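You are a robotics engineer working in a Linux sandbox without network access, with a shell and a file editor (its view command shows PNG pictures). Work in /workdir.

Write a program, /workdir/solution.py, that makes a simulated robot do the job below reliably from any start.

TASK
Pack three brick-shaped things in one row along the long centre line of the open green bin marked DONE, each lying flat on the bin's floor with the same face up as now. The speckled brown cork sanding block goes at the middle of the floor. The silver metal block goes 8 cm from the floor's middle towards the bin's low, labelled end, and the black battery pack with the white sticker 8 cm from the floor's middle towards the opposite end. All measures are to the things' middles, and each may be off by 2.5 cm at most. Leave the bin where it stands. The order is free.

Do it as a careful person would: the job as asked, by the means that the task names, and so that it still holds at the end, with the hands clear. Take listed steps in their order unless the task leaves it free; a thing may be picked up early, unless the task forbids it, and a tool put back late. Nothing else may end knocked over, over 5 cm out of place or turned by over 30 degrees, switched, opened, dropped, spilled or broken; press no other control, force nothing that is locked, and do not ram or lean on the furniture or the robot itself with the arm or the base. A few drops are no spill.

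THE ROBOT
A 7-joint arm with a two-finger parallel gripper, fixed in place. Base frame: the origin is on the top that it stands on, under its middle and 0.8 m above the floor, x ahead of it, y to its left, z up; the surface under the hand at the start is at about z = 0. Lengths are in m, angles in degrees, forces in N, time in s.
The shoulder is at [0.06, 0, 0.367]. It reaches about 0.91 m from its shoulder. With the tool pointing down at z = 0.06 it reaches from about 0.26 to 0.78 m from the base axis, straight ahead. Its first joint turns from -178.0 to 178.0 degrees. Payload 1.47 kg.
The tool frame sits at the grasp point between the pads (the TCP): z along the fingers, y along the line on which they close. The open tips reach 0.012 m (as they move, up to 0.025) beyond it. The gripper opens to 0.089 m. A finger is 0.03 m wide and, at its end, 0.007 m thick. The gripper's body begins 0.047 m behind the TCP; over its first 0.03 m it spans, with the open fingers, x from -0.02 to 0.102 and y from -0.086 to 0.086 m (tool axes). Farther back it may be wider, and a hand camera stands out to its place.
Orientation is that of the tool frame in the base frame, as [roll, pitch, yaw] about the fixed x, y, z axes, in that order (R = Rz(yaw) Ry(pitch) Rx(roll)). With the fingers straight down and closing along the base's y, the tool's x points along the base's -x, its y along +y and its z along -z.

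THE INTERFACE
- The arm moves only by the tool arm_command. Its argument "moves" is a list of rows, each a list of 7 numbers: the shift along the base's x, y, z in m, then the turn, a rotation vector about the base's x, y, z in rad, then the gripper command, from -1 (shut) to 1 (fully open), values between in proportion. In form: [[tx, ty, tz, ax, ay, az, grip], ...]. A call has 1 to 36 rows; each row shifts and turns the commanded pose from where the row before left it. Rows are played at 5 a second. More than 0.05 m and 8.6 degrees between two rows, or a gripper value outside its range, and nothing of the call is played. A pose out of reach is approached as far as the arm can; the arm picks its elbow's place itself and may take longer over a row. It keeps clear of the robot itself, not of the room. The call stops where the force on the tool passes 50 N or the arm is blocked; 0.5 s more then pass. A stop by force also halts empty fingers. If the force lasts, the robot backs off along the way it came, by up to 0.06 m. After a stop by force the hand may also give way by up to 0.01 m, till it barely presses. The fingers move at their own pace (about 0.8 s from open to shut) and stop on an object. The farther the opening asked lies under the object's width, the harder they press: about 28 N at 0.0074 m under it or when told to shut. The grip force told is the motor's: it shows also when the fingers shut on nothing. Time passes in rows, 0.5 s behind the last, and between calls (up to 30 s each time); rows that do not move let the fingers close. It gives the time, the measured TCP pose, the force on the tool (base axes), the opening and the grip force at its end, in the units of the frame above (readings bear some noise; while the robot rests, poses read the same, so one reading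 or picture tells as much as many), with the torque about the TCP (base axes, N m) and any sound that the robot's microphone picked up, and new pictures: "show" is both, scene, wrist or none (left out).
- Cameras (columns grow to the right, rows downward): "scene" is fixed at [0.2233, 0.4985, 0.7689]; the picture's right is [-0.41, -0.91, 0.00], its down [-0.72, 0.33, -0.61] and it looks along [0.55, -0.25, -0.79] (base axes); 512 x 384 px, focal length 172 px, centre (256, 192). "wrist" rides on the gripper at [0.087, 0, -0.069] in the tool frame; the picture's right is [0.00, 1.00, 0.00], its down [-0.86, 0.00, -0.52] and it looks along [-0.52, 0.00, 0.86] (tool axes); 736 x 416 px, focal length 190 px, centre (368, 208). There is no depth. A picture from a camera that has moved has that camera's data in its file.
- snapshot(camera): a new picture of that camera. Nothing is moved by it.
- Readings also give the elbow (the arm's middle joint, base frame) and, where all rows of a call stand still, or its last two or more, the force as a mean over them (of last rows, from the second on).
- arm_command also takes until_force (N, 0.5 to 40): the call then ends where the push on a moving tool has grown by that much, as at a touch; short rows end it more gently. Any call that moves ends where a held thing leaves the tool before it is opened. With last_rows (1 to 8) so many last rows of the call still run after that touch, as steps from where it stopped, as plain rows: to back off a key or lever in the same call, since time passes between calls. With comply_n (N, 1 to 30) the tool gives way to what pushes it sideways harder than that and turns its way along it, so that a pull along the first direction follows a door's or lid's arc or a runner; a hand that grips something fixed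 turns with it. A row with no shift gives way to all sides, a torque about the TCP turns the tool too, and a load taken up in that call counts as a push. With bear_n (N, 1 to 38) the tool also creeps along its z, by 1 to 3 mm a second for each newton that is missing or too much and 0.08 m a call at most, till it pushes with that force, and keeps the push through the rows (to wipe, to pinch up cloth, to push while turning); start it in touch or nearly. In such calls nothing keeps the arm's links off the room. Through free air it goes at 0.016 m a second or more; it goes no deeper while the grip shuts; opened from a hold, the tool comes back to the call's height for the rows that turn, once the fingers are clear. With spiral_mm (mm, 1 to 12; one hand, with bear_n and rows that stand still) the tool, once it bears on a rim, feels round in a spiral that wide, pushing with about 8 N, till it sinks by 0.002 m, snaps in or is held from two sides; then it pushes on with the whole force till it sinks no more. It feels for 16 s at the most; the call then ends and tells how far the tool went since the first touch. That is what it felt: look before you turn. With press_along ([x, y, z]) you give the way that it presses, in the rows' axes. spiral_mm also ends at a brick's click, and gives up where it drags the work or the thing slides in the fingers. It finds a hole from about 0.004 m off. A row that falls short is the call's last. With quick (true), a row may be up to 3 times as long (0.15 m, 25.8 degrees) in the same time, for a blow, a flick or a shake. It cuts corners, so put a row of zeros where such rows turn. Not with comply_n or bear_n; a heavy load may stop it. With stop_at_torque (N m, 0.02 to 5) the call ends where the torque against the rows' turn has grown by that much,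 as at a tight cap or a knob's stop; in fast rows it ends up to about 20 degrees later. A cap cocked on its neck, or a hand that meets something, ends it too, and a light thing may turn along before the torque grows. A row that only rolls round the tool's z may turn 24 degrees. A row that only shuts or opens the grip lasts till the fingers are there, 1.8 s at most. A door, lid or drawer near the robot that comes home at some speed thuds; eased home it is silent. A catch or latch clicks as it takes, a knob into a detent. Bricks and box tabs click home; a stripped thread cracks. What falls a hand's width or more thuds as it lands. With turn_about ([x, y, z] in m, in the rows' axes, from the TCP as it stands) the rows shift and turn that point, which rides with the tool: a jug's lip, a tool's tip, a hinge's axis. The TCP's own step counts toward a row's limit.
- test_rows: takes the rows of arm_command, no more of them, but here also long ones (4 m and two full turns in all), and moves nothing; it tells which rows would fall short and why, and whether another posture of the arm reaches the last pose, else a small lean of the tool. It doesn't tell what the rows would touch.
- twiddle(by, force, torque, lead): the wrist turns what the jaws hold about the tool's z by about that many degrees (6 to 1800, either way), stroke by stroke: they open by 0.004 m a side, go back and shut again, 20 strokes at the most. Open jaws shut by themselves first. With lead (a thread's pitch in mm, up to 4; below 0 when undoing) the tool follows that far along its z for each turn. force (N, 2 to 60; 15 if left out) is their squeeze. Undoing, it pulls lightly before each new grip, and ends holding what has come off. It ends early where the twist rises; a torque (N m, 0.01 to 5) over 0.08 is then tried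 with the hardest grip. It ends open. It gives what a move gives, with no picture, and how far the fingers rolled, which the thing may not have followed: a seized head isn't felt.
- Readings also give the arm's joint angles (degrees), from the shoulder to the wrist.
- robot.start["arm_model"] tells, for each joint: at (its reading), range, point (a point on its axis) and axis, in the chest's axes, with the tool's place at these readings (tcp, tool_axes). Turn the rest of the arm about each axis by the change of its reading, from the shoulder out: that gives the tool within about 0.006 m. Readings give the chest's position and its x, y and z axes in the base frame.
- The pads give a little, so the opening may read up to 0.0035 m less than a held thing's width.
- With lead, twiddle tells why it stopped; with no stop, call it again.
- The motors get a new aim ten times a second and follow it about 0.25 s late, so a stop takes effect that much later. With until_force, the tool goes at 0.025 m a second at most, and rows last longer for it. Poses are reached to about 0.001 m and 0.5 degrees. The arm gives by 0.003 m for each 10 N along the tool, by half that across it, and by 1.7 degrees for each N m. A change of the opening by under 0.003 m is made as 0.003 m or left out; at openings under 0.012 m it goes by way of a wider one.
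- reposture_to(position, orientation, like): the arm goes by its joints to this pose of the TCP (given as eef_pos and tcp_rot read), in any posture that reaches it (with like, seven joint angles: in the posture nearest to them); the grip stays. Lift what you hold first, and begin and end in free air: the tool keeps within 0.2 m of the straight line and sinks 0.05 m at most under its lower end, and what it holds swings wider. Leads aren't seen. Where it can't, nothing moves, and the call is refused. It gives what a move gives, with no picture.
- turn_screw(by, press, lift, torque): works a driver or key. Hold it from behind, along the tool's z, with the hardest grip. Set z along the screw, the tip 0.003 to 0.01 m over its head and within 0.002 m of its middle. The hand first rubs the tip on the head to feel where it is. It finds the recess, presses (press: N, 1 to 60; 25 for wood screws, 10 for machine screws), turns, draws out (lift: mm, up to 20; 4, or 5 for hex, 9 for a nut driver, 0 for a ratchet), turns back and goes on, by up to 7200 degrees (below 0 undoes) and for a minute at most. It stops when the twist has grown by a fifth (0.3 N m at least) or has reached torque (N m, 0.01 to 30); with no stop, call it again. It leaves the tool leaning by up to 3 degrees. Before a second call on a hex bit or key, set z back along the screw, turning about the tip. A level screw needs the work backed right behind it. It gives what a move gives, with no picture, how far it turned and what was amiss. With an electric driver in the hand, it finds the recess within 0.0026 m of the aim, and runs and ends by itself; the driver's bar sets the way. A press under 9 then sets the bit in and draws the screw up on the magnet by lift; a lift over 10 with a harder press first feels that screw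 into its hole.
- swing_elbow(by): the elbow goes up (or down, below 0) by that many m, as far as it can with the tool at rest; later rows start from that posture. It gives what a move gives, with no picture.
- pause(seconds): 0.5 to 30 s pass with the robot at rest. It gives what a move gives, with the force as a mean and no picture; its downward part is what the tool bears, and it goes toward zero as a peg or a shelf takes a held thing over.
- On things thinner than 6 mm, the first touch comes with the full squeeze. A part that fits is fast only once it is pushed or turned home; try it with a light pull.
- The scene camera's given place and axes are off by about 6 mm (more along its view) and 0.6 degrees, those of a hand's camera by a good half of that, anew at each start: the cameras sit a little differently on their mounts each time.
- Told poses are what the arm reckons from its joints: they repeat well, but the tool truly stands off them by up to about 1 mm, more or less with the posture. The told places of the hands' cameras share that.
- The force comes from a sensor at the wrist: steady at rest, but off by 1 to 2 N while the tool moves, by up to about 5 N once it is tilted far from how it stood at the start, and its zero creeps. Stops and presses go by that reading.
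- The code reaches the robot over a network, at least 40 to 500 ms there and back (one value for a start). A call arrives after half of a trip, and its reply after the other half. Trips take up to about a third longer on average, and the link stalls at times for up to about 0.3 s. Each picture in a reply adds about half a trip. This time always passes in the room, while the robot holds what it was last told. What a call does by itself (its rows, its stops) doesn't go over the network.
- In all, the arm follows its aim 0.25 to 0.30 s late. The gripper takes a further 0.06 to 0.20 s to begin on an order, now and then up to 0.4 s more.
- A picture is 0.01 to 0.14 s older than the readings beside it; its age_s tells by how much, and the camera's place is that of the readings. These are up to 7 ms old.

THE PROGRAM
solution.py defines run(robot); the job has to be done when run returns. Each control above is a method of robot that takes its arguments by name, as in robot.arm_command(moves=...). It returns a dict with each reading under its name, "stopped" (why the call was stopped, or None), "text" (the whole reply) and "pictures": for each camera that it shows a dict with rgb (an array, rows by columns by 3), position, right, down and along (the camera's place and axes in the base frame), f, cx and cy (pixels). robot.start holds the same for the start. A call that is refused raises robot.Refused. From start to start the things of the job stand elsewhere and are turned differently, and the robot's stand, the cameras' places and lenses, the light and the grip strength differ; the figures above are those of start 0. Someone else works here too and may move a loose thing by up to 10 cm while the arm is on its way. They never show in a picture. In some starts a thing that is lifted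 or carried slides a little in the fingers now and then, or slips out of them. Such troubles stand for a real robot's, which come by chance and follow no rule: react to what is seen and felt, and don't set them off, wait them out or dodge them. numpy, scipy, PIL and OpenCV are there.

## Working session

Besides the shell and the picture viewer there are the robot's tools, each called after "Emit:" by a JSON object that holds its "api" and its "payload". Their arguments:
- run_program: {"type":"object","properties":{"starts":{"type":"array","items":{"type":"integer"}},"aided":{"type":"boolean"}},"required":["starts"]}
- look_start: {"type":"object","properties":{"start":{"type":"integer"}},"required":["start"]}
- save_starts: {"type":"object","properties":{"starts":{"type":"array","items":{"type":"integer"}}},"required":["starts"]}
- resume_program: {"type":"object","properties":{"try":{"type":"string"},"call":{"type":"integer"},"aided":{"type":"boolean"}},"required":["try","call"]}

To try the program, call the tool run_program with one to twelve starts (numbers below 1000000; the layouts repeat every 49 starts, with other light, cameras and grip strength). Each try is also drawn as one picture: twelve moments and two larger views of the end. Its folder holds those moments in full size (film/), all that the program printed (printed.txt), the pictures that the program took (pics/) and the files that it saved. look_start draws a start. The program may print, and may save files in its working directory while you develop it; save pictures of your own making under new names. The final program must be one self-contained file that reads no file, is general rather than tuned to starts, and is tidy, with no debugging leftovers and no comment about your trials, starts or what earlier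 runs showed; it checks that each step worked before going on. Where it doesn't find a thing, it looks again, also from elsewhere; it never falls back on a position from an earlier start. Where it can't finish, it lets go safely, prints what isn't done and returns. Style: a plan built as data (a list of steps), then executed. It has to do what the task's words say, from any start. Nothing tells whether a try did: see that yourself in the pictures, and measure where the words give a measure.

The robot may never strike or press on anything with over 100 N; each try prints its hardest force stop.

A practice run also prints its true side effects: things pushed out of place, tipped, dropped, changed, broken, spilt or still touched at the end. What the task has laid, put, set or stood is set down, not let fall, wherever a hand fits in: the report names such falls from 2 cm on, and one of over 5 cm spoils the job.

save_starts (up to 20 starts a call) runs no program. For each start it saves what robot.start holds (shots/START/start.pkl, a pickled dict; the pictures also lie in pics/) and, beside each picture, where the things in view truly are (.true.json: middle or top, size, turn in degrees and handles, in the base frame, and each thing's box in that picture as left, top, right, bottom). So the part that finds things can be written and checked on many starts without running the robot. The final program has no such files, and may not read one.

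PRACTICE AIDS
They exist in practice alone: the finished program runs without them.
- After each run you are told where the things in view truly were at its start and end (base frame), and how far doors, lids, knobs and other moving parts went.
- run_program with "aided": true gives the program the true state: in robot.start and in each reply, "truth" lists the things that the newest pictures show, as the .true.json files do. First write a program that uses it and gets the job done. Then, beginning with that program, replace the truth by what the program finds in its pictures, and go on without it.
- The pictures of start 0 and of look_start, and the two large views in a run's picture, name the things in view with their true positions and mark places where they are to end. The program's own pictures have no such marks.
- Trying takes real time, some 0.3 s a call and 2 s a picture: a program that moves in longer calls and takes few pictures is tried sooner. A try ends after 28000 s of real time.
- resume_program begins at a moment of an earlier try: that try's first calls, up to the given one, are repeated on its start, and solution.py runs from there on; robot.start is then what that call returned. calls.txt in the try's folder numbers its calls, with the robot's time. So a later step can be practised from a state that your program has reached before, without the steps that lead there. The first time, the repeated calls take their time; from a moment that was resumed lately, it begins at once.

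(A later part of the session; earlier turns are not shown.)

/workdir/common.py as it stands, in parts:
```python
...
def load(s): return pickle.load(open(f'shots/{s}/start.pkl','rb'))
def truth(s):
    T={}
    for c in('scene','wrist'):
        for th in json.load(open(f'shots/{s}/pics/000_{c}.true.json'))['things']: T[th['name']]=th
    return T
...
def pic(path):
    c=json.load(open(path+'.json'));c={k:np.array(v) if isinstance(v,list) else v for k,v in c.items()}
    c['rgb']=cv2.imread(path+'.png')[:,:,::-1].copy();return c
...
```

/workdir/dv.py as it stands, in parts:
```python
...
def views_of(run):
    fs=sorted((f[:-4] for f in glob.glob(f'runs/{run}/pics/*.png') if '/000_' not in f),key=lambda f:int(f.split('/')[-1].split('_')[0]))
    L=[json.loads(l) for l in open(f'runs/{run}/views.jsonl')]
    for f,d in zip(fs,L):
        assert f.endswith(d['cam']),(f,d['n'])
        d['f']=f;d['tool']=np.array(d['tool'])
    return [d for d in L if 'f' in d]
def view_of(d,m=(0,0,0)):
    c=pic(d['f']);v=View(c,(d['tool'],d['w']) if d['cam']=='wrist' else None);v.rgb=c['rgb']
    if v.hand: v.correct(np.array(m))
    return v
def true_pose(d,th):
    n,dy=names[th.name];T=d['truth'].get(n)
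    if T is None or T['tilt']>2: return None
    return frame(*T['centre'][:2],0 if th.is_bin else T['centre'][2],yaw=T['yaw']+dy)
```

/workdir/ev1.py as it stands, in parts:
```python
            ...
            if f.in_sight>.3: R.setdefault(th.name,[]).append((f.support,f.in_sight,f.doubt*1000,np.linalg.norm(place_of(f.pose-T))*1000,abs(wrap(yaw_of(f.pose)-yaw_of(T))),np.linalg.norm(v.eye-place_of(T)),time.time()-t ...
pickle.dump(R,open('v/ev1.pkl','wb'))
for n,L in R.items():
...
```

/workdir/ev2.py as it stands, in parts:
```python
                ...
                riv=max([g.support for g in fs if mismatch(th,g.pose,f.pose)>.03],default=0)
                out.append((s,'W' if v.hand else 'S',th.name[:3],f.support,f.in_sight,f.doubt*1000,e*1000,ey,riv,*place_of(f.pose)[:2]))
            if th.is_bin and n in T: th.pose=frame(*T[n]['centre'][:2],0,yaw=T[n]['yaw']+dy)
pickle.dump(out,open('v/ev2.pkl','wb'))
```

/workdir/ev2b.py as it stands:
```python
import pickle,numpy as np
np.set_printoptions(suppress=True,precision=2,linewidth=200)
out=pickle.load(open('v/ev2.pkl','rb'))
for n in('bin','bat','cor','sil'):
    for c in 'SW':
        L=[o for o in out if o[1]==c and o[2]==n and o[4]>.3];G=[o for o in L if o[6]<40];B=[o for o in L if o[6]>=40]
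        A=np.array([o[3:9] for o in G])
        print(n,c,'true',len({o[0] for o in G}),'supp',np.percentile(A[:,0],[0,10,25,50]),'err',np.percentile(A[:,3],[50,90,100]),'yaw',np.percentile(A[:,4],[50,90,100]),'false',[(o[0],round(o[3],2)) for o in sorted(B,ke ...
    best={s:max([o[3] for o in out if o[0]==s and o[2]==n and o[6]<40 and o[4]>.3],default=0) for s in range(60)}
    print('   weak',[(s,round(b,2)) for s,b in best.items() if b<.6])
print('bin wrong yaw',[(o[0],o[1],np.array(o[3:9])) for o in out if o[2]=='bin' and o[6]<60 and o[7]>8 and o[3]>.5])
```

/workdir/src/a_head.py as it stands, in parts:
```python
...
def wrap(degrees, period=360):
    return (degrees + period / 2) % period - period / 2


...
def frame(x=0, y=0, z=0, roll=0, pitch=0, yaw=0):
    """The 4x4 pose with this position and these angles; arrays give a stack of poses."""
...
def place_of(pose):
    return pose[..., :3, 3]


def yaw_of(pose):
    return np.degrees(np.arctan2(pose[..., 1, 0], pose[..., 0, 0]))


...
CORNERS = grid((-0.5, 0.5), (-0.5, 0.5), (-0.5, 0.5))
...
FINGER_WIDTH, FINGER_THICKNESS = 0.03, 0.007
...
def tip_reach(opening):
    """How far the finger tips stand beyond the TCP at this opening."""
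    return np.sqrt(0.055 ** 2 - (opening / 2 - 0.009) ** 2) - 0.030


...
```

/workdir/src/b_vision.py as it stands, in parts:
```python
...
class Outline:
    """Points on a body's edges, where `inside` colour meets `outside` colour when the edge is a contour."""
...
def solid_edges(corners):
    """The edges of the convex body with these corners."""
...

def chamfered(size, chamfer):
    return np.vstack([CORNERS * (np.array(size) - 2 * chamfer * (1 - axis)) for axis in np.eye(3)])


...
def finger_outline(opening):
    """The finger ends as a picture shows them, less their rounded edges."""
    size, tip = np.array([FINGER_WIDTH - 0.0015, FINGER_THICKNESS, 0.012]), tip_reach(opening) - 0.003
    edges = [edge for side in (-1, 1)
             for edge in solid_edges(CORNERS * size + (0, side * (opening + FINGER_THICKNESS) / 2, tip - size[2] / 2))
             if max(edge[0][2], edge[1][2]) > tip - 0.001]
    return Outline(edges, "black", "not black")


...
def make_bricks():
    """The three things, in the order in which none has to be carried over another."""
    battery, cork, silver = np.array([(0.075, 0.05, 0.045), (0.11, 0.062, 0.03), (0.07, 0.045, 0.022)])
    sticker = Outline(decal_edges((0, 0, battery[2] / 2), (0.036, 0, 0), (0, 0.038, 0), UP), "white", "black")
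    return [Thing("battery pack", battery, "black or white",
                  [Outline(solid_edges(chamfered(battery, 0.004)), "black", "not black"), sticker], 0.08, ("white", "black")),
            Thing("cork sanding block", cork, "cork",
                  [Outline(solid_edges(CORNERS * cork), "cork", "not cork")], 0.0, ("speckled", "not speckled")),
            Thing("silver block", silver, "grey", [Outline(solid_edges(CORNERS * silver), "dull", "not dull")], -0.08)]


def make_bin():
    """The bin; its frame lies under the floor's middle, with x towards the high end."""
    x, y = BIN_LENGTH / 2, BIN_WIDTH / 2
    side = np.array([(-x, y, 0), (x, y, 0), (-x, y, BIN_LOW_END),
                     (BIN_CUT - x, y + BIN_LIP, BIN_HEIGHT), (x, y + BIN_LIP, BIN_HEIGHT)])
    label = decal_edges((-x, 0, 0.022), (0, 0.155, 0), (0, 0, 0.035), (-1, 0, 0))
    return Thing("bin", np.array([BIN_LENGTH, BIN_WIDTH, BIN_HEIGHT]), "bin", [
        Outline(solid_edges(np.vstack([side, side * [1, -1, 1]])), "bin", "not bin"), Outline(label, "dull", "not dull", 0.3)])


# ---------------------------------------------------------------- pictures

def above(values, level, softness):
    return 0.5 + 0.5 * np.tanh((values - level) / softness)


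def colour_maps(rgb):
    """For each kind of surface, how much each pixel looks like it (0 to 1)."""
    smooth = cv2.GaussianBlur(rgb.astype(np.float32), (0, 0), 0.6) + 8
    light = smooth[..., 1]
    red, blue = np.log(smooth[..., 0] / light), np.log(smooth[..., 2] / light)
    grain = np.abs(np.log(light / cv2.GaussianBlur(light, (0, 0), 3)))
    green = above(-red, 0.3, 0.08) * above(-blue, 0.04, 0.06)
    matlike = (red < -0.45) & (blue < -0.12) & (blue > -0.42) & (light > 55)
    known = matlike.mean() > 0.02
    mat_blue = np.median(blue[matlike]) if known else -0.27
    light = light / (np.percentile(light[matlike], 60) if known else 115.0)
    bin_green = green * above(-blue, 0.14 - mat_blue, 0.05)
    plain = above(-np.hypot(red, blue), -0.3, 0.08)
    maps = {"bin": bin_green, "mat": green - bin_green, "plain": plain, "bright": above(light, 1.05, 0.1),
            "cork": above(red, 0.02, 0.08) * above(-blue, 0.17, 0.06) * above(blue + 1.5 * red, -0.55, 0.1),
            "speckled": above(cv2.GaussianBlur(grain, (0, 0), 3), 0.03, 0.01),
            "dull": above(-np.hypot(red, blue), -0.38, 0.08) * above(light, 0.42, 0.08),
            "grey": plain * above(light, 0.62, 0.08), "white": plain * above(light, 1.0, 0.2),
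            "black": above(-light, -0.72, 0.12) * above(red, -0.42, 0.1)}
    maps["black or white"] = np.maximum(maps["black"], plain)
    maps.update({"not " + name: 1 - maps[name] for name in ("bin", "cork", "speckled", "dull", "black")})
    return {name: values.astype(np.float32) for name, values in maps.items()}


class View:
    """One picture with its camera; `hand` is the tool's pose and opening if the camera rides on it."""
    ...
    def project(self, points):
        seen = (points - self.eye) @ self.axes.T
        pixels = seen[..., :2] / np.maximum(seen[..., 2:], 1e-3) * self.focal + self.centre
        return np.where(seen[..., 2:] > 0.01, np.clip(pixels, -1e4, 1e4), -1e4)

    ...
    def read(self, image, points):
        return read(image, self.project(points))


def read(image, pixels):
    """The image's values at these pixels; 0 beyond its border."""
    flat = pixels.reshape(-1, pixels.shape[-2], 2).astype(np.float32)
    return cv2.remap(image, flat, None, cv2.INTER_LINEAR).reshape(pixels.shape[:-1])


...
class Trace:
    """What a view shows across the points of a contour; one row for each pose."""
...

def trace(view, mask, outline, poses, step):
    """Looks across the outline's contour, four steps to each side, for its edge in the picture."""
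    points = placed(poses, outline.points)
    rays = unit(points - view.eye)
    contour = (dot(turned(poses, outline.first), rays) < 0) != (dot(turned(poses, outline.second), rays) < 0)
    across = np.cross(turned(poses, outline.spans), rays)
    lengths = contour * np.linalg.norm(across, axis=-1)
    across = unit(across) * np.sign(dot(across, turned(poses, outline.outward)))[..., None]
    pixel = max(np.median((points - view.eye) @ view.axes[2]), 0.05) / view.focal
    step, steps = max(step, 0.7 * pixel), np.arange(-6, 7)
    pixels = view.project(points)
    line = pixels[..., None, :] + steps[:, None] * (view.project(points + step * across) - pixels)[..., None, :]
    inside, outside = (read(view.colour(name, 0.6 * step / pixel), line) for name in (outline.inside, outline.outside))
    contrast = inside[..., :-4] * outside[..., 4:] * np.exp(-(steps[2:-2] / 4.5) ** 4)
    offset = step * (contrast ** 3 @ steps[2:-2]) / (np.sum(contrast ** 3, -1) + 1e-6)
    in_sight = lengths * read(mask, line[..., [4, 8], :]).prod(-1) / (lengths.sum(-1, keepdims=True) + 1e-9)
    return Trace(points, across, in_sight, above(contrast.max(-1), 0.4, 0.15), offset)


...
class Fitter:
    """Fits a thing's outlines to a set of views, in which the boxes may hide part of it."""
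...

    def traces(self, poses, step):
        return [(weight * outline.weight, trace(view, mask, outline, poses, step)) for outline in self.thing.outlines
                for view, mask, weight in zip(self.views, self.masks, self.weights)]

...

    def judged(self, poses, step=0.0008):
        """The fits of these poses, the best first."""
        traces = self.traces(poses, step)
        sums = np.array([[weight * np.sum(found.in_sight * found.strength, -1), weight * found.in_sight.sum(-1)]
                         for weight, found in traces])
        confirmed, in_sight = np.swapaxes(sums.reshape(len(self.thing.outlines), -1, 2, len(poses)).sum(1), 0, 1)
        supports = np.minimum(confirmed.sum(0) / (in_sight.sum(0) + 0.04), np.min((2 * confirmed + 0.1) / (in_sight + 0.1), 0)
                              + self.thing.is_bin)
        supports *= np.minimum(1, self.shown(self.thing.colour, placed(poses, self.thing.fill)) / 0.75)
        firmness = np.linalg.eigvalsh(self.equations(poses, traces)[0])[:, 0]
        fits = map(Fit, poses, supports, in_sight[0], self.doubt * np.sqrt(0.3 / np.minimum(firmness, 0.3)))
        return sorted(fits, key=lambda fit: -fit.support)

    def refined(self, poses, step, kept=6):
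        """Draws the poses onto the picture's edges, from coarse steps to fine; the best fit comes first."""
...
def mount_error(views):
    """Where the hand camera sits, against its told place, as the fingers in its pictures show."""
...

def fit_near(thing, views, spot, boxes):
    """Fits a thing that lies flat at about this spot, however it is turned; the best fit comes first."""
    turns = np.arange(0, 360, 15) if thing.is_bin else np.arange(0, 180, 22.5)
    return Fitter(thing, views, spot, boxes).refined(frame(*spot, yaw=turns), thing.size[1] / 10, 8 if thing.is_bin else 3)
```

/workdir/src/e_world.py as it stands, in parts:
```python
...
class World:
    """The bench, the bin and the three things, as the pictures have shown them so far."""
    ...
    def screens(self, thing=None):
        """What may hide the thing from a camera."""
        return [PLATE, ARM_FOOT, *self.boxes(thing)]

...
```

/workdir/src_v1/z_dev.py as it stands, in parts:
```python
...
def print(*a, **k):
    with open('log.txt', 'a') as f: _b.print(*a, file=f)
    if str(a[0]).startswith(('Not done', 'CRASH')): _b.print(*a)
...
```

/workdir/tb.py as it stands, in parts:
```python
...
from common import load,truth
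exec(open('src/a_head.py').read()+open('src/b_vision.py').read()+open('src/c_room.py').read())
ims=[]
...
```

```bash
cd /workdir; python - <<'E'
s=open('src/b_vision.py').read()
s=s.replace('''    """The finger ends as a picture shows them, less their rounded edges."""
    size, tip = np.array([FINGER_WIDTH - 0.0015, FINGER_THICKNESS, 0.012]), tip_reach(opening) - 0.003
''','''    """The finger ends as a picture shows them, less their bevelled tips."""
    size, tip = np.array([FINGER_WIDTH + 0.002, FINGER_THICKNESS, 0.012]), tip_reach(opening) - 0.0033
''')
s=s.replace('''    return Trace(points, across, in_sight, above(contrast.max(-1), 0.4, 0.15), offset)''','''    strength = above(contrast.max(-1), 0.4, 0.15) / (1 + (offset / (2 * step)) ** 4) ** strict
    return Trace(points, across, in_sight, strength, offset)''')
s=s.replace('def trace(view, mask, outline, poses, step):','def trace(view, mask, outline, poses, step, strict):')
s=s.replace('''    def traces(self, poses, step):
        return [(weight * outline.weight, trace(view, mask, outline, poses, step)) for''','''    def traces(self, poses, step, strict=False):
        return [(weight * outline.weight, trace(view, mask, outline, poses, step, strict)) for''')
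s=s.replace('''    def judged(self, poses, step=0.0008):
        """The fits of these poses, the best first."""
        traces = self.traces(poses, step)''','''    def judged(self, poses, step=0.0012):
        """The fits of these poses, the best first."""
        traces = self.traces(poses, step, strict=True)''')
s=s[:s.index('def fit_near')]+'''def fit_near(thing, views, spot, boxes):
    """Fits a thing that lies flat at about this spot, however it is turned; the best fit comes first."""
    fitter = Fitter(thing, views, spot, boxes)
    fits = fitter.refined(frame(*spot, yaw=np.arange(0, 180, 15)), thing.size[1] / 10)
    if thing.is_bin:
        turns = np.array([fit.pose for fit in fits[:3]])[:, None] @ frame(yaw=np.arange(0, 360, 90))
        fits = fitter.refined(turns.reshape(-1, 4, 4), 0.012, kept=12)
    return fits
'''
open('src/b_vision.py','w').write(s)
E
python calib.py; python ev2.py; python ev2b.py | sed 's/np.float64//g'
cat > ev2c.py <<'E'
exec(open('dv.py').read())
import pickle
out=pickle.load(open('v/ev2.pkl','rb'))
B=sorted([o for o in out if o[6]>=40 and o[4]>.3 and o[2]!='bin'],key=lambda o:-o[3])[:24];ims=[]
for o in B:
    c=load(o[0])['pictures']['scene' if o[1]=='S' else 'wrist'];v=View(c);u=v.project(np.array([[o[9],o[10],.02]]))[0].astype(int);h=30 if o[1]=='S' else 60
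    im=cv2.resize(np.pad(c['rgb'],((h,h),(h,h),(0,0)))[u[1]:u[1]+2*h,u[0]:u[0]+2*h,::-1],(180,180),interpolation=cv2.INTER_CUBIC)
    cv2.putText(im,'%d%s %s %.2f'%o[:4],(2,16),0,.55,(0,255,255),2);ims.append(im)
cv2.imwrite('v/a.png',np.vstack([np.hstack(ims[i:i+8]) for i in range(0,24,8)]))
E
python ev2c.py
```

```text
runs/010_start13 finger [ 0.926  1.241 -6.625] extra [-0.123 -0.674 -0.728] rot [-0.184  0.165  0.127] rms 1.0032670220912665 0.9475750713053417
runs/010_start2 finger [ 1.412  1.142 -6.206] extra [ 0.256  1.019 -0.684] rot [0.111 0.111 0.179] rms 0.8463705239438922 0.7578370113437627
runs/010_start24 finger [-0.168  0.735 -3.67 ] extra [ 1.071 -0.737 -0.539] rot [ 0.206 -0.006 -0.384] rms 1.2311287022960076 0.9598401232462893
runs/010_start3 finger [ 4.135  1.831 -0.668] extra [-1.284  0.819 -1.674] rot [-0.205  0.783  0.415] rms 1.4617688714842554 0.9823051618372989
runs/010_start5 finger [-2.822  1.035  2.841] extra [-0.202  1.347 -0.455] rot [ 0.302 -0.12   0.162] rms 0.9242202818287926 0.7714483243899276
runs/010_start9 finger [ 3.671 -1.3   -8.571] extra [ 0.523 -0.764 -0.422] rot [ 0.044 -0.227 -0.211] rms 1.1078475777559056 0.9193806923997397
bin S true 54 supp [0.64 0.71 0.76 0.87] err [ 8.4  15.39 37.89] yaw [  0.39   1.13 179.98] false [(4, (0.95)), (53, (0.94)), (43, (0.76)), (21, (0.76)), (26, (0.75)), (59, (0.74))]
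bin W true 53 supp [0.66 0.78 0.83 0.92] err [ 1.75  3.33 34.72] yaw [  0.24   0.56 179.84] false [(19, (0.84)), (21, (0.77)), (26, (0.75)), (4, (0.72)), (8, (0.71)), (53, (0.67))]
   weak [(4, 0), (21, 0), (26, 0), (53, 0), (59, 0)]
bat S true 59 supp [0.4  0.59 0.68 0.75] err [ 7.5  14.94 23.87] yaw [ 1.7   5.28 82.31] false [(22, (0.54)), (3, (0.45)), (49, (0.44)), (26, (0.43)), (36, (0.43)), (3, (0.42))]
bat W true 41 supp [0.49 0.61 0.68 0.81] err [1.81 5.19 8.79] yaw [ 1.31  4.3  75.05] false [(36, (0.55)), (13, (0.44)), (8, (0.41)), (47, (0.37)), (31, (0.36)), (20, (0.36))]
   weak [(12, (0.45)), (46, (0.56)), (58, (0.59))]
cor S true 59 supp [0.69 0.81 0.88 0.92] err [10.1  19.27 27.59] yaw [0.89 2.22 6.22] false [(58, (0.65)), (13, (0.61)), (29, (0.6)), (47, (0.56)), (47, (0.52)), (13, (0.49))]
cor W true 44 supp [0.65 0.77 0.84 0.88] err [ 2.7   7.91 26.79] yaw [ 0.52  1.67 75.22] false [(37, (0.65)), (26, (0.63)), (52, (0.62)), (52, (0.62)), (52, (0.62)), (19, (0.61))]
   weak [(11, 0)]
sil S true 56 supp [0.64 0.84 0.88 0.91] err [11.07 19.21 24.19] yaw [0.77 3.48 4.59] false [(36, (0.91)), (8, (0.88)), (51, (0.76)), (5, (0.76)), (23, (0.74)), (46, (0.74))]
sil W true 41 supp [0.55 0.71 0.82 0.88] err [ 4.18  9.46 15.22] yaw [ 1.56  4.56 88.78] false [(45, (0.78)), (58, (0.76)), (19, (0.76)), (48, (0.75)), (21, (0.72)), (3, (0.71))]
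   weak [(26, 0), (33, 0), (39, 0)]
bin wrong yaw [(8, 'W', array([ 0.71,  0.69,  9.32, 43.72, 91.43,  0.7 ])), (10, 'S', array([  0.83,   1.  ,  23.25,  19.94, 179.87,   0.79])), (19, 'W', array([ 0.84,  0.5 , 11.49, 43.42, 90.99,  0.82])), (20, 'S', array([  0.93,   1.  ,  25.39,  37.89, 179.98,   0.83])), (28, 'S', array([ 0.7 ,  1.  , 25.14, 32.65, 88.59,  0.62])), (35, 'W', array([  0.78,   0.52,   8.45,  34.72, 179.84,   0.77]))]Traceback (most recent call last):
  File "/workdir/ev2c.py", line 7, in <module>
    im=cv2.resize(np.pad(c['rgb'],((h,h),(h,h),(0,0)))[u[1]:u[1]+2*h,u[0]:u[0]+2*h,::-1],(180,180),interpolation=cv2.INTER_CUBIC)
cv2.error: OpenCV(4.12.0) /io/opencv/modules/imgproc/src/resize.cpp:4208: error: (-215:Assertion failed) !ssize.empty() in function 'resize'
```

View /workdir/v/a.png

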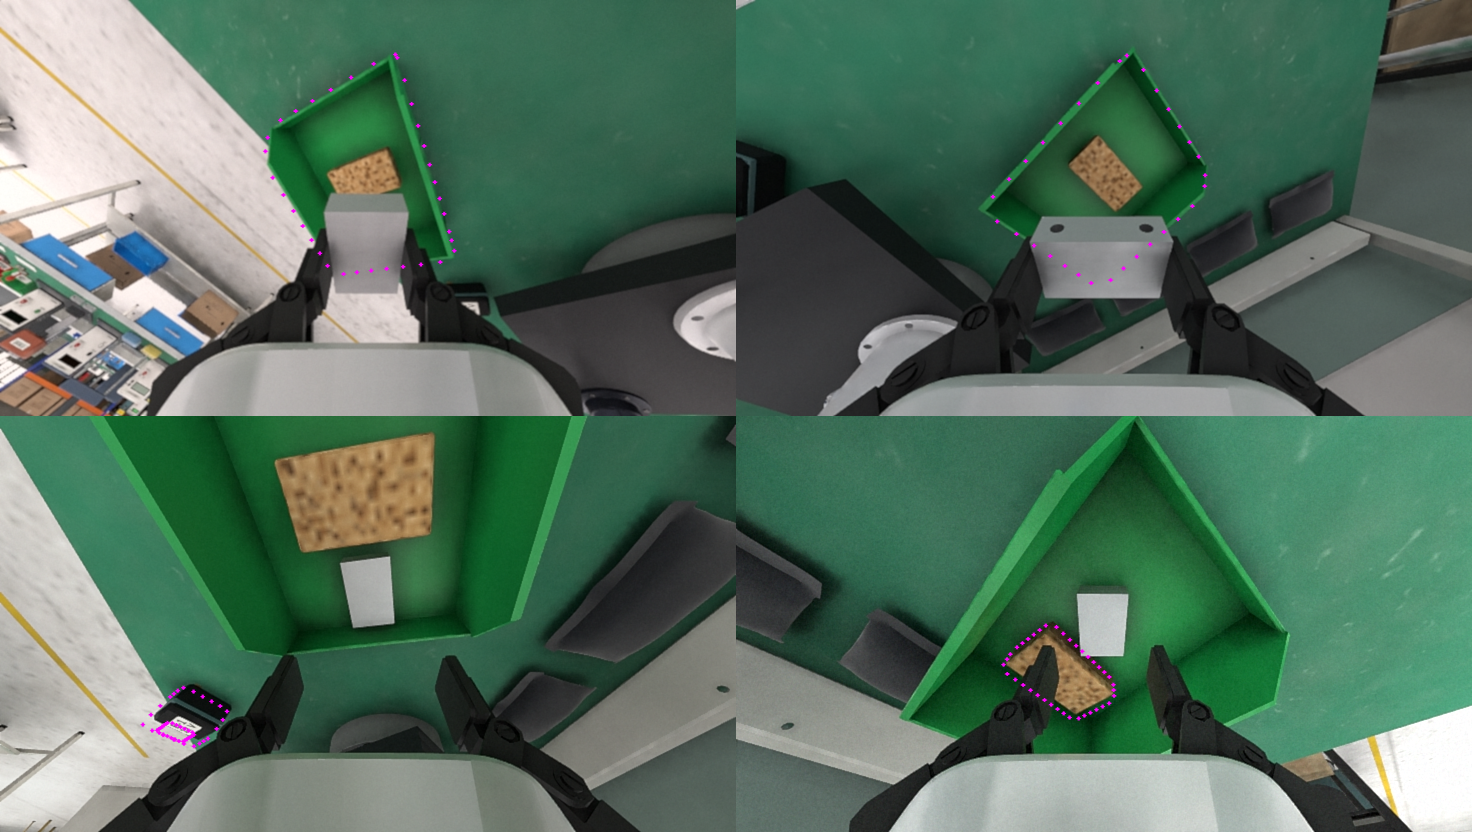

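```bash
cd /workdir; sed -i 's/h=30 if/u=np.clip(u,0,[v.width-1,v.height-1]);h=30 if/' ev2c.py; python ev2c.py; python - <<'E'
import pickle,numpy as np
from common import truth
np.set_printoptions(suppress=True,precision=2,linewidth=200)
out=pickle.load(open('v/ev2.pkl','rb'))
for s in(4,21,26,53,59,11,39):
    print(s,'parts bin' in truth(s),[k for k in truth(s)][:6],[(o[1],o[2],np.array(o[3:])) for o in out if o[0]==s and o[2]==('bin' if s not in(11,39) else 'cor' if s==11 else 'sil')][:2])
E
```

```text
4 False ['sanding block', 'riveted parts bin', 'hinge block', 'battery pack'] [('S', 'bin', array([   0.95,    0.92,   16.2 , 9000.  ,    0.  ,    0.85,    0.5 ,   -0.45])), ('W', 'bin', array([   0.72,    0.85,    7.37, 9000.  ,    0.  ,    0.65,    0.51,   -0.45]))]
21 False ['sanding block', 'riveted parts bin', 'hinge block', 'battery pack'] [('S', 'bin', array([   0.76,    1.  ,   16.81, 9000.  ,    0.  ,    0.65,    0.46,   -0.22])), ('W', 'bin', array([   0.77,    0.8 ,    8.57, 9000.  ,    0.  ,    0.64,    0.47,   -0.22]))]
26 False ['sanding block', 'riveted parts bin', 'hinge block', 'battery pack', 'air cell'] [('S', 'bin', array([   0.75,    1.  ,   18.43, 9000.  ,    0.  ,    0.56,    0.49,    0.13])), ('W', 'bin', array([   0.75,    0.84,    6.63, 9000.  ,    0.  ,    0.58,    0.48,    0.12]))]
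53 False ['sanding block', 'riveted parts bin', 'hinge block', 'battery pack', 'air cell'] [('S', 'bin', array([   0.94,    1.  ,   18.21, 9000.  ,    0.  ,    0.88,    0.51,   -0.44])), ('W', 'bin', array([   0.67,    1.  ,    8.08, 9000.  ,    0.  ,    0.64,    0.51,   -0.45]))]
59 False ['sanding block', 'riveted parts bin', 'hinge block', 'battery pack'] [('S', 'bin', array([   0.74,    1.  ,   21.38, 9000.  ,    0.  ,    0.6 ,    0.27,    0.01])), ('W', 'bin', array([   0.65,    0.54,    9.71, 9000.  ,    0.  ,    0.61,    0.28,    0.01]))]
11 True ['sanding block', 'riveted parts bin', 'hinge block', 'battery pack', 'air cell', 'parts bin'] [('S', 'cor', array([ 0.86,  0.29, 70.83,  4.71,  2.65,  0.76,  0.06, -0.18])), ('S', 'cor', array([  0.12,   0.65,  78.3 , 231.26,   5.49,   0.05,  -0.01,  -0.4 ]))]
39 True ['sanding block', 'riveted parts bin', 'hinge block', 'battery pack', 'parts bin', 'air cell'] [('S', 'sil', array([  0.51,   1.  ,  22.8 , 755.88,  69.44,   0.28,   0.23,   0.08])), ('S', 'sil', array([   0.43,    1.  ,   51.66, 1298.99,    2.63,    0.33,    0.29,    0.64]))]
```

View /workdir/v/a.png

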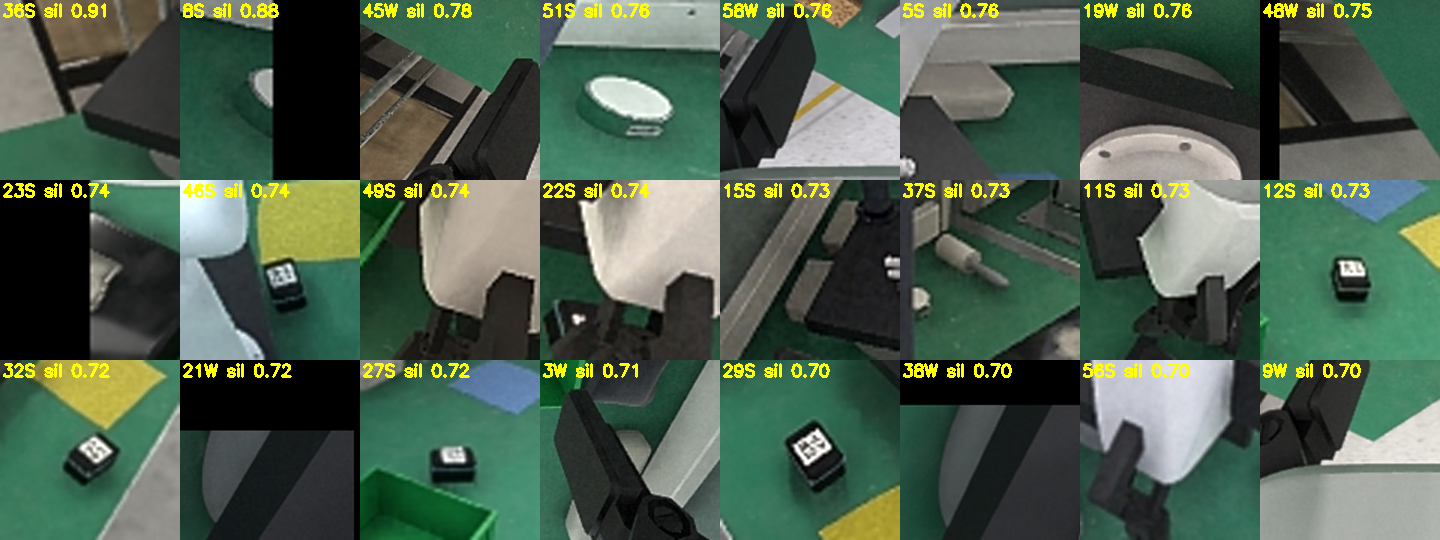

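```bash
cd /workdir; python - <<'E'
s=open('src/b_vision.py').read()
s=s.replace('"dull", "not dull")], -0.08)','"dull", "green")], -0.08)').replace('Outline(label, "dull", "not dull", 0.3)','Outline(label, "dull", "green", 0.3)')
s=s.replace('maps = {"bin": bin_green,','maps = {"green": above(-red, 0.36, 0.08) * above(-blue, 0.04, 0.06), "bin": bin_green,').replace('"speckled", "dull", "black")','"speckled", "black")')
open('src/b_vision.py','w').write(s)
E
sed -i 's/f.support,f.in_sight,f.doubt/f.support*f.in_sight**.25,f.in_sight,f.doubt/' ev2.py; sed -i 's/B=\[o for o in L if o\[6\]>=40\]/B=[o for o in L if 40<=o[6] and (o[6]<8000 or n!="bin")]/' ev2b.py
python ev2.py; python ev2b.py | sed 's/np.float64//g' | grep -v "^bin wrong"; python ev1.py | grep -v "^runs\|^     "
cat > t.py <<'E'
exec(open('dv.py').read())
L=[]
for r in sorted(glob.glob('runs/010_*')):
    V=[d for d in views_of(r[5:]) if d['cam']=='wrist' and not d['held']];seen=set();U=[]
    for d in V:
        k=tuple(np.round((d['tool'][:3]*[3,3,3,30]).ravel()))
        if k not in seen: seen.add(k);U.append(d)
    m=np.median([mount_error([View(pic(d['f']),(d['tool'],d['w']))]) for d in U[:4]],0)
    W=World();th=W.bin
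    for d in U:
        T=true_pose(d,th)
        if T is None: continue
        v=view_of(d,m);F=Fitter(th,[v],place_of(T),W.screens(th))
        fs=[F.refined((T@frame(yaw=y))[None],.012)[0] for y in(0,90,180,270)]
        if fs[0].in_sight>.5: L.append((fs[0].in_sight,fs[0].doubt*1000,fs[0].support,fs[0].support-max(f.support for f in fs[1:])))
L=np.array(sorted(L))
for lo,hi in((.5,.7),(.7,.9),(.9,1.1)):
    B=L[(L[:,0]>=lo)&(L[:,0]<hi)];print(lo,len(B),np.percentile(B[:,2],[0,10,50]),np.percentile(B[:,3],[0,10,50]))
E
python t.py
```

```text
bin S true 54 supp [0.64 0.7  0.76 0.87] err [ 8.4 15.4 37.9] yaw [  0.4    1.1  179.98] false [(43, (0.65))]
bin W true 53 supp [0.64 0.68 0.77 0.87] err [ 1.75  3.33 34.72] yaw [  0.24   0.56 179.84] false [(19, (0.71)), (8, (0.65))]
   weak [(4, 0), (21, 0), (26, 0), (53, 0), (59, 0)]
bat S true 59 supp [0.4  0.59 0.67 0.75] err [ 7.5  14.94 23.87] yaw [ 1.7   5.28 82.31] false [(22, (0.48)), (3, (0.4)), (26, (0.39)), (47, (0.39)), (3, (0.38)), (57, (0.38))]
bat W true 41 supp [0.48 0.6  0.66 0.76] err [1.81 5.19 8.79] yaw [ 1.31  4.3  75.05] false [(36, (0.45)), (8, (0.38)), (31, (0.36)), (13, (0.35)), (4, (0.32)), (26, (0.32))]
   weak [(12, (0.45)), (46, (0.5)), (58, (0.59))]
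cor S true 59 supp [0.66 0.81 0.88 0.92] err [10.1  19.27 27.59] yaw [0.89 2.22 6.22] false [(58, (0.65)), (13, (0.61)), (29, (0.6)), (47, (0.56)), (47, (0.52)), (13, (0.49))]
cor W true 44 supp [0.65 0.75 0.77 0.84] err [ 2.7   7.91 26.79] yaw [ 0.52  1.67 75.22] false [(37, (0.65)), (26, (0.63)), (52, (0.62)), (52, (0.62)), (52, (0.62)), (22, (0.6))]
   weak [(11, 0)]
sil S true 56 supp [0.61 0.78 0.85 0.89] err [11.23 19.1  24.27] yaw [1.11 3.72 4.8 ] false [(51, (0.75)), (37, (0.73)), (12, (0.72)), (29, (0.71)), (32, (0.71)), (42, (0.68))]
sil W true 41 supp [0.49 0.65 0.72 0.8 ] err [ 4.14  9.4  15.24] yaw [ 1.51  6.39 88.82] false [(19, (0.6)), (55, (0.58)), (21, (0.56)), (38, (0.55)), (9, (0.55)), (39, (0.53))]
   weak [(26, 0), (33, 0), (39, 0)]
bin 93
  doubt 0 5 37 support [0.813 0.894 0.929 0.94 ] err [1.142 2.124 2.729] yaw [0.158 0.699 1.165] t 0.009
  doubt 5 8 37 support [0.538 0.626 0.753 0.918] err [1.629 2.721 8.936] yaw [0.179 0.673 0.834] t 0.009
  doubt 8 99 19 support [0.615 0.639 0.793 0.88 ] err [1.679 2.852 3.186] yaw [0.323 0.518 0.92 ] t 0.009
battery pack 81
  doubt 0 5 48 support [0.75  0.812 0.932 0.96 ] err [0.977 2.37  4.469] yaw [0.463 0.997 1.708] t 0.009
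  doubt 5 8 16 support [0.556 0.596 0.639 0.679] err [1.265 2.916 5.868] yaw [3.355 6.586 7.444] t 0.007
  doubt 8 99 17 support [0.515 0.54  0.596 0.766] err [ 4.609  6.541 19.736] yaw [2.616 5.159 9.462] t 0.008
cork sanding block 86
  doubt 0 5 53 support [0.604 0.733 0.84  0.924] err [1.229 2.146 3.046] yaw [0.293 0.762 1.076] t 0.005
  doubt 5 8 15 support [0.599 0.633 0.712 0.842] err [2.795 4.115 4.625] yaw [0.425 1.694 2.452] t 0.004
  doubt 8 99 18 support [0.551 0.57  0.661 0.789] err [ 3.26   6.995 13.501] yaw [1.026 3.781 4.691] t 0.005
silver block 70
  doubt 0 5 39 support [0.628 0.707 0.841 0.901] err [0.994 2.453 4.023] yaw [0.482 0.963 1.826] t 0.004
  doubt 5 8 22 support [0.628 0.722 0.871 0.902] err [2.047 3.224 3.85 ] yaw [0.577 1.258 1.479] t 0.003
  doubt 8 99 9 support [0.442 0.454 0.554 0.833] err [3.829 4.711 4.809] yaw [1.727 3.265 4.193] t 0.004
0.5 23 [0.65  0.735 0.917] [-0.073  0.014  0.224]
0.7 12 [0.777 0.822 0.948] [0.031 0.048 0.142]
0.9 21 [0.819 0.885 0.924] [0.041 0.07  0.279]
```

```bash
cd /workdir; cat > t.py <<'E'
exec(open('dv.py').read())
import pickle
R=pickle.load(open('v/ev1.pkl','rb'));W=World();ims=[]
for th in W.bricks:
    L=sorted([l for l in R[th.name] if l[2]<(5 if th.name[0]!='b' else 7)])
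    for l in L[:8:2]:
        f=l[-1];run=f.split('/')[1];V=views_of(run);d=[d for d in V if d['f']==f][0]
        m=np.median([mount_error([View(pic(x['f']),(x['tool'],x['w']))]) for x in V[:3] if x['cam']=='wrist'],0)
        v=view_of(d,m)
        for o in W.things: o.pose=true_pose(d,o)
        F=Fitter(th,[v],place_of(th.pose),W.screens(th));fit=F.refined(th.pose[None],.002)[0]
        u=v.project(place_of(fit.pose)[None])[0].astype(int);h=60;k=3
        im=cv2.resize(v.rgb[:,:,::-1],None,fx=k,fy=k,interpolation=cv2.INTER_CUBIC)
        for w,t in F.traces(fit.pose[None],.0012,True):
            for p,s,i in zip(v.project(t.points[0]),t.strength[0],t.in_sight[0]):
                if i>1e-3: cv2.circle(im,tuple(((p+.5)*k).astype(int)),2,(0,int(255*s),255) if s<.6 else (255,255,0),-1)
        im=np.pad(im,((h*k,h*k),(h*k,h*k),(0,0)))[max(u[1],0)*k:,max(u[0],0)*k:][:2*h*k,:2*h*k].copy();cv2.putText(im,'%.2f d%.2f'%(fit.support,l[5]),(2,16),0,.55,(0,255,255),2);ims.append(cv2.resize(im,(360,360)))
cv2.imwrite('v/a.png',np.vstack([np.hstack(ims[i:i+4]) for i in range(0,12,4)]))
E
python t.py
```

```text
(no output)
```

View /workdir/v/a.png

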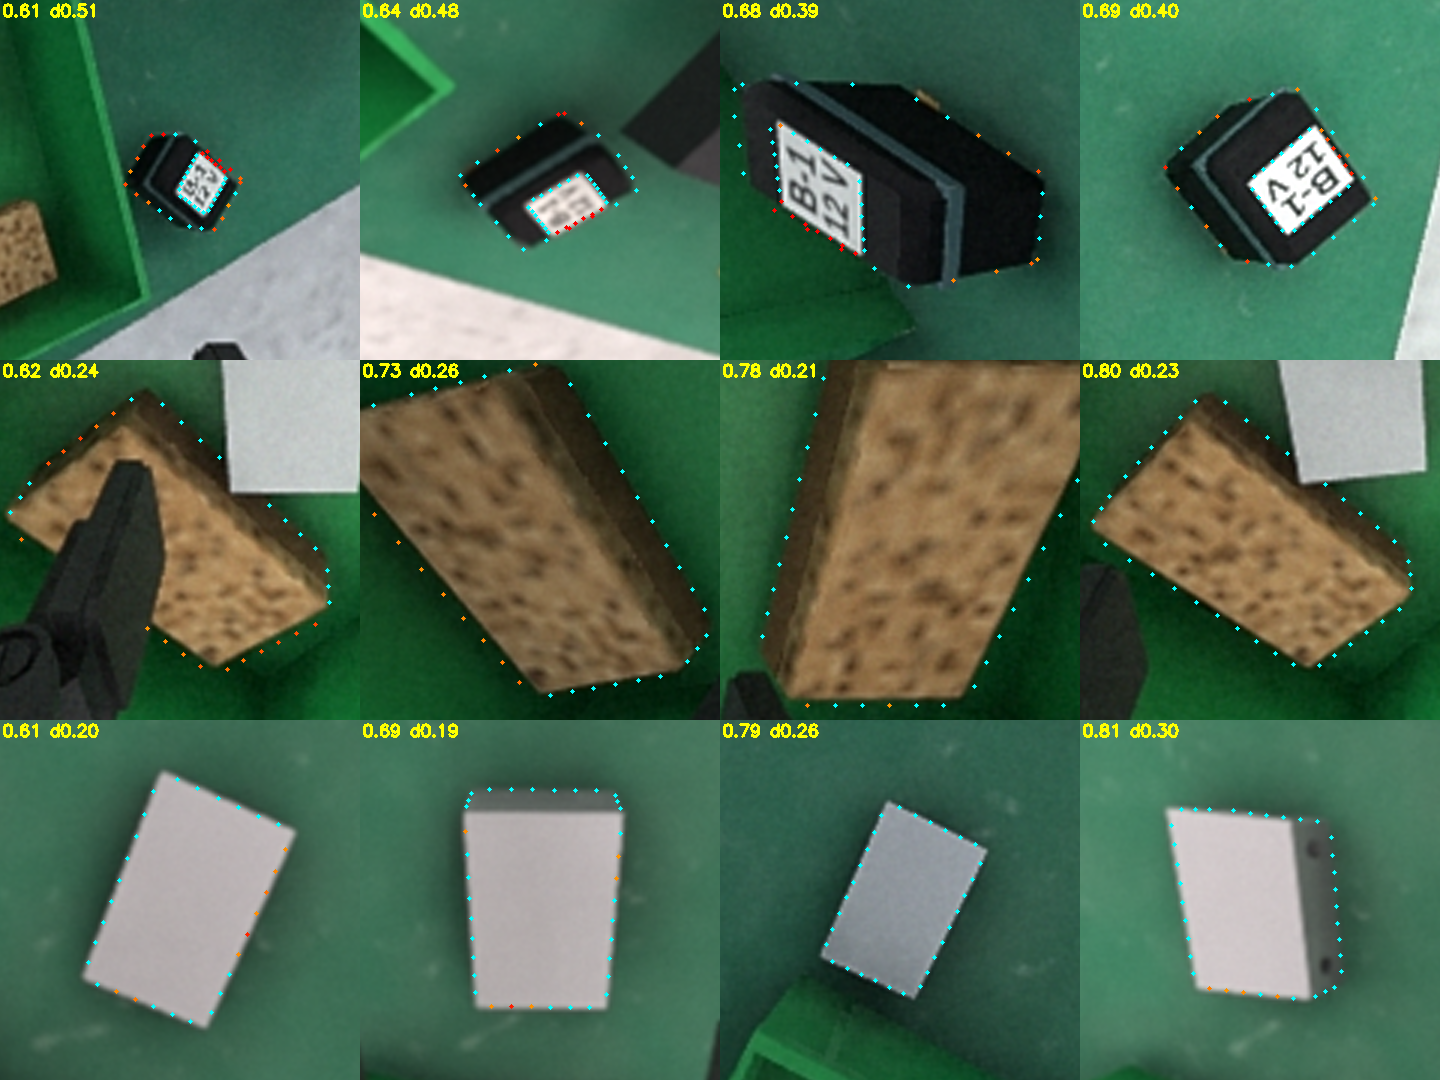

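```bash
cd /workdir; python - <<'E'
s=open('src/b_vision.py').read()
s=s.replace('''def chamfered(size, chamfer):
    return np.vstack([CORNERS * (np.array(size) - 2 * chamfer * (1 - axis)) for axis in np.eye(3)])
''','''def bevelled(size, top, bottom):
    """The corners of a box whose upper and lower corners are cut back by these widths."""
    cuts = np.where(CORNERS[:, 2:] > 0, top, bottom)
    return np.vstack([CORNERS * (size - 2 * cuts * (1 - axis)) for axis in np.eye(3)])
''').replace('chamfered(battery, 0.004)','bevelled(battery, 0.004, 0.004)')
old=s[s.index('    green = above(-red, 0.3, 0.08)'):s.index('            "cork": above(red')]
new='''    matlike = (red < -0.35) & (blue < -0.1) & (blue > -0.42) & (light > 55)
    mat_red, mat_blue, mat_light = ((np.median(red[matlike]), np.median(blue[matlike]), np.percentile(light[matlike], 60))
                                    if matlike.mean() > 0.02 else (-0.65, -0.27, 115.0))
    light, pale = light / mat_light, 0.55 * max(mat_red, -0.7)
    green = above(-red, -pale, 0.08) * above(-blue, 0.04, 0.06)
    bin_green = green * above(-blue, 0.14 - mat_blue, 0.05)
    plain = above(-np.hypot(red, blue), -0.3, 0.08)
    maps = {"green": green, "bin": bin_green, "mat": green - bin_green, "plain": plain, "bright": above(light, 1.05, 0.1),
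'''
s=s.replace(old,new).replace('above(-np.hypot(red, blue), -0.38, 0.08)','above(-np.hypot(red, blue), pale - 0.03, 0.08)')
open('src/b_vision.py','w').write(s)
E
cat > t.py <<'E'
exec(open('dv.py').read())
import pickle
R=pickle.load(open('v/ev1.pkl','rb'));W=World();VV={};M={}
for th in W.bricks:
    L=[l for l in R[th.name] if l[2]<6.5][::2];S=[]
    for l in L:
        f=l[-1];run=f.split('/')[1]
        if run not in VV: VV[run]=V=views_of(run);M[run]=np.median([mount_error([View(pic(x['f']),(x['tool'],x['w']))]) for x in V[:3] if x['cam']=='wrist'],0)
        d=[d for d in VV[run] if d['f']==f][0];v=view_of(d,M[run])
        for o in W.things: o.pose=true_pose(d,o)
        S.append((Fitter(th,[v],place_of(th.pose),W.screens(th)),th.pose))
    for top,bot in {'b':[(.003,0),(.003,.003),(.004,0),(.004,.002),(.005,0),(.005,.002),(.005,.005),(.0065,.002)],'c':[(0,0),(.002,0),(.003,0),(.004,0),(.005,0),(.004,.002)],'s':[(0,0)]}[th.name[0]]:
        o=th.outlines[0];th.outlines[0]=Outline(solid_edges(bevelled(th.size,top,bot)),o.inside,o.outside)
        fs=[(F.refined(T[None],.002)[0],T) for F,T in S]
        print(th.name,len(S),top,bot,len(th.outlines[0].points),np.percentile([f.support for f,T in fs],[0,10,30,50]),np.percentile([np.linalg.norm(place_of(f.pose-T))*1000 for f,T in fs],[50,90]),np.percentile([abs(wrap(yaw_of(f.pose)-yaw_of(T))) for f,T in fs],[50,90]))
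E
python t.py
```

```text
battery pack 28 0.003 0 86 [0.603 0.671 0.779 0.916] [0.965 1.828] [0.488 3.912]
battery pack 28 0.003 0.003 104 [0.622 0.714 0.813 0.931] [0.894 1.785] [0.551 2.555]
battery pack 28 0.004 0 86 [0.606 0.691 0.795 0.937] [0.962 1.766] [0.442 3.554]
battery pack 28 0.004 0.002 104 [0.616 0.722 0.816 0.946] [0.907 1.784] [0.536 2.648]
battery pack 28 0.005 0 86 [0.608 0.707 0.808 0.95 ] [1.059 1.851] [0.373 3.274]
battery pack 28 0.005 0.002 104 [0.631 0.744 0.831 0.96 ] [0.907 1.917] [0.508 2.474]
battery pack 28 0.005 0.005 96 [0.706 0.767 0.886 0.971] [0.869 1.753] [0.418 1.814]
battery pack 28 0.0065 0.002 92 [0.657 0.755 0.846 0.969] [0.99  2.099] [0.579 2.21 ]
cork sanding block 33 0 0 76 [0.623 0.782 0.885 0.931] [1.411 3.086] [0.245 0.772]
cork sanding block 33 0.002 0 90 [0.769 0.887 0.936 0.948] [1.446 3.321] [0.259 0.732]
cork sanding block 33 0.003 0 90 [0.825 0.914 0.944 0.955] [1.414 3.609] [0.274 0.718]
cork sanding block 33 0.004 0 90 [0.874 0.932 0.944 0.953] [1.388 3.931] [0.261 0.678]
cork sanding block 33 0.005 0 86 [0.9   0.911 0.939 0.947] [1.612 4.245] [0.254 0.648]
cork sanding block 33 0.004 0.002 104 [0.895 0.93  0.944 0.955] [1.361 3.596] [0.29  0.674]
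silver block 28 0 0 72 [0.713 0.83  0.876 0.904] [1.484 2.958] [0.446 1.027]
```

```bash
cd /workdir; sed -i 's/bevelled(battery, 0.004, 0.004)/bevelled(battery, 0.006, 0.006)/; s/solid_edges(CORNERS \* cork)/solid_edges(bevelled(cork, 0.003, 0.002))/' src/b_vision.py; grep -n -A8 "silver block slipped" runs/010_start24/log.txt | cut -c1-330; grep -c test_rows runs/010_*/log.txt; grep -h test_rows runs/010_*/log.txt | cut -c1-260 | sort | uniq -c | sort -rn | head -5; grep -n -B3 "found no way" runs/010_start24/log.txt | cut -c1-250
```

```text
40:Packing the silver block: the silver block slipped out of the fingers; planning anew.
41-  t87 at [-36.8    0.34   0.12   0.     0.    83.62] dq [-7.  0.  7. -0. -1. -0.  0.] mount [-0.2  0.7 -0.7]
42-    pic13 W | bin d7 s0.60 e(2,2)-1 | cor d16 s0.00 e(-57,-65,0)-1 | sil d50 s0.00 e(-2,-46,-12)11 TILT90 | bat d19 s0.50 e(9,-6,-1)-0
43-    pic14 S | bin d7 s0.60 e(2,2)-1 | cor d65 s0.67 e(10,3,0)-0 | sil d27 s0.42 e(-108,507,-16)-74 TILT90 | bat d19 s0.50 e(9,-6,-1)-0
44-  t97 at [63.73  0.36  0.11 15.    0.   -0.  ] dq [ -3.   0.   0.  -0. -11.   0.   8.] mount [-0.2  0.7 -0.7]
45-    pic15 W | bin d7 s0.60 | cor d65 s0.67 e(10,3,0)-0 | sil d27 s0.00 e(-108,507,-16)-74 TILT90 | bat d19 s0.50 e(9,-6,-1)-0
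46-    pic16 S | bin d7 s0.60 | cor d64 s0.68 e(10,2,0)-0 | sil -- | bat d19 s0.50 e(9,-6,-1)-0
47-  t104 at [119.2    0.43   0.21 -29.97  -1.46 -24.47] dq [-34.   6.  40.  -0. -15.   2.  12.] mount [-0.2  0.7 -0.7]
48-    pic17 W | bin d7 s0.60 | cor d64 s0.68 e(10,2,0)-0 | sil -- | bat d19 s0.50 e(9,-6,-1)-0
runs/010_start13/log.txt:0
runs/010_start2/log.txt:0
runs/010_start24/log.txt:16
runs/010_start3/log.txt:0
runs/010_start5/log.txt:0
runs/010_start9/log.txt:0
      1       test_rows: would fall short: row 33 (row 33: the arm would meet the robot's body; short by 0.005 m and 1.0 degrees; another posture of the arm reaches the last pose) 39
      1       test_rows: would fall short: row 25, 30, 31, 32, 33, 34, 35, 36 (row 25: the arm would meet the robot's body; short by 0.021 m and 6.0 degrees; another posture of the arm reaches the last pose) 55
      1       test_rows: would fall short: row 25, 29, 30, 31, 32, 33, 34, 35, 36 (row 25: the arm would meet the robot's body; short by 0.035 m and 8.0 degrees; another posture of the arm reaches the last pose) 55
      1       test_rows: would fall short: row 25, 29, 30, 31, 32, 33, 34, 35, 36 (row 25: the arm would meet the robot's body; short by 0.023 m and 6.0 degrees; another posture of the arm reaches the last pose) 55
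      1       test_rows: would fall short: row 24, 25, 26, 27, 28, 29, 30, 31, 32, 33, 34, 35, 36 (row 24: the arm would meet the robot's body; short by 0.035 m and 8.0 degrees; another posture of the arm reaches the last pose) 36
145-  t460 at [  65.19    0.44    0.11  -15.      0.38 -136.41] dq [-45.  11.  47.  -1. -31.   6.  22.] mount [-0.2  0.7 -0.7]
146-    pic50 W | bin d16 s0.00 | cor d16 s0.00 e(-0,-0,0)-1 | sil d27 s0.00 e(-108,507,-16)-74 TILT90 | bat d19 s0.48 e(9,-6,-1)2
147-    pic51 S | bin d16 s0.00 | cor d16 s0.00 e(-0,-0,0)-1 | sil -- | bat d19 s0.48 e(9,-6,-1)2
148:Packing the silver block: it found no way there; nothing moved; planning anew.
```

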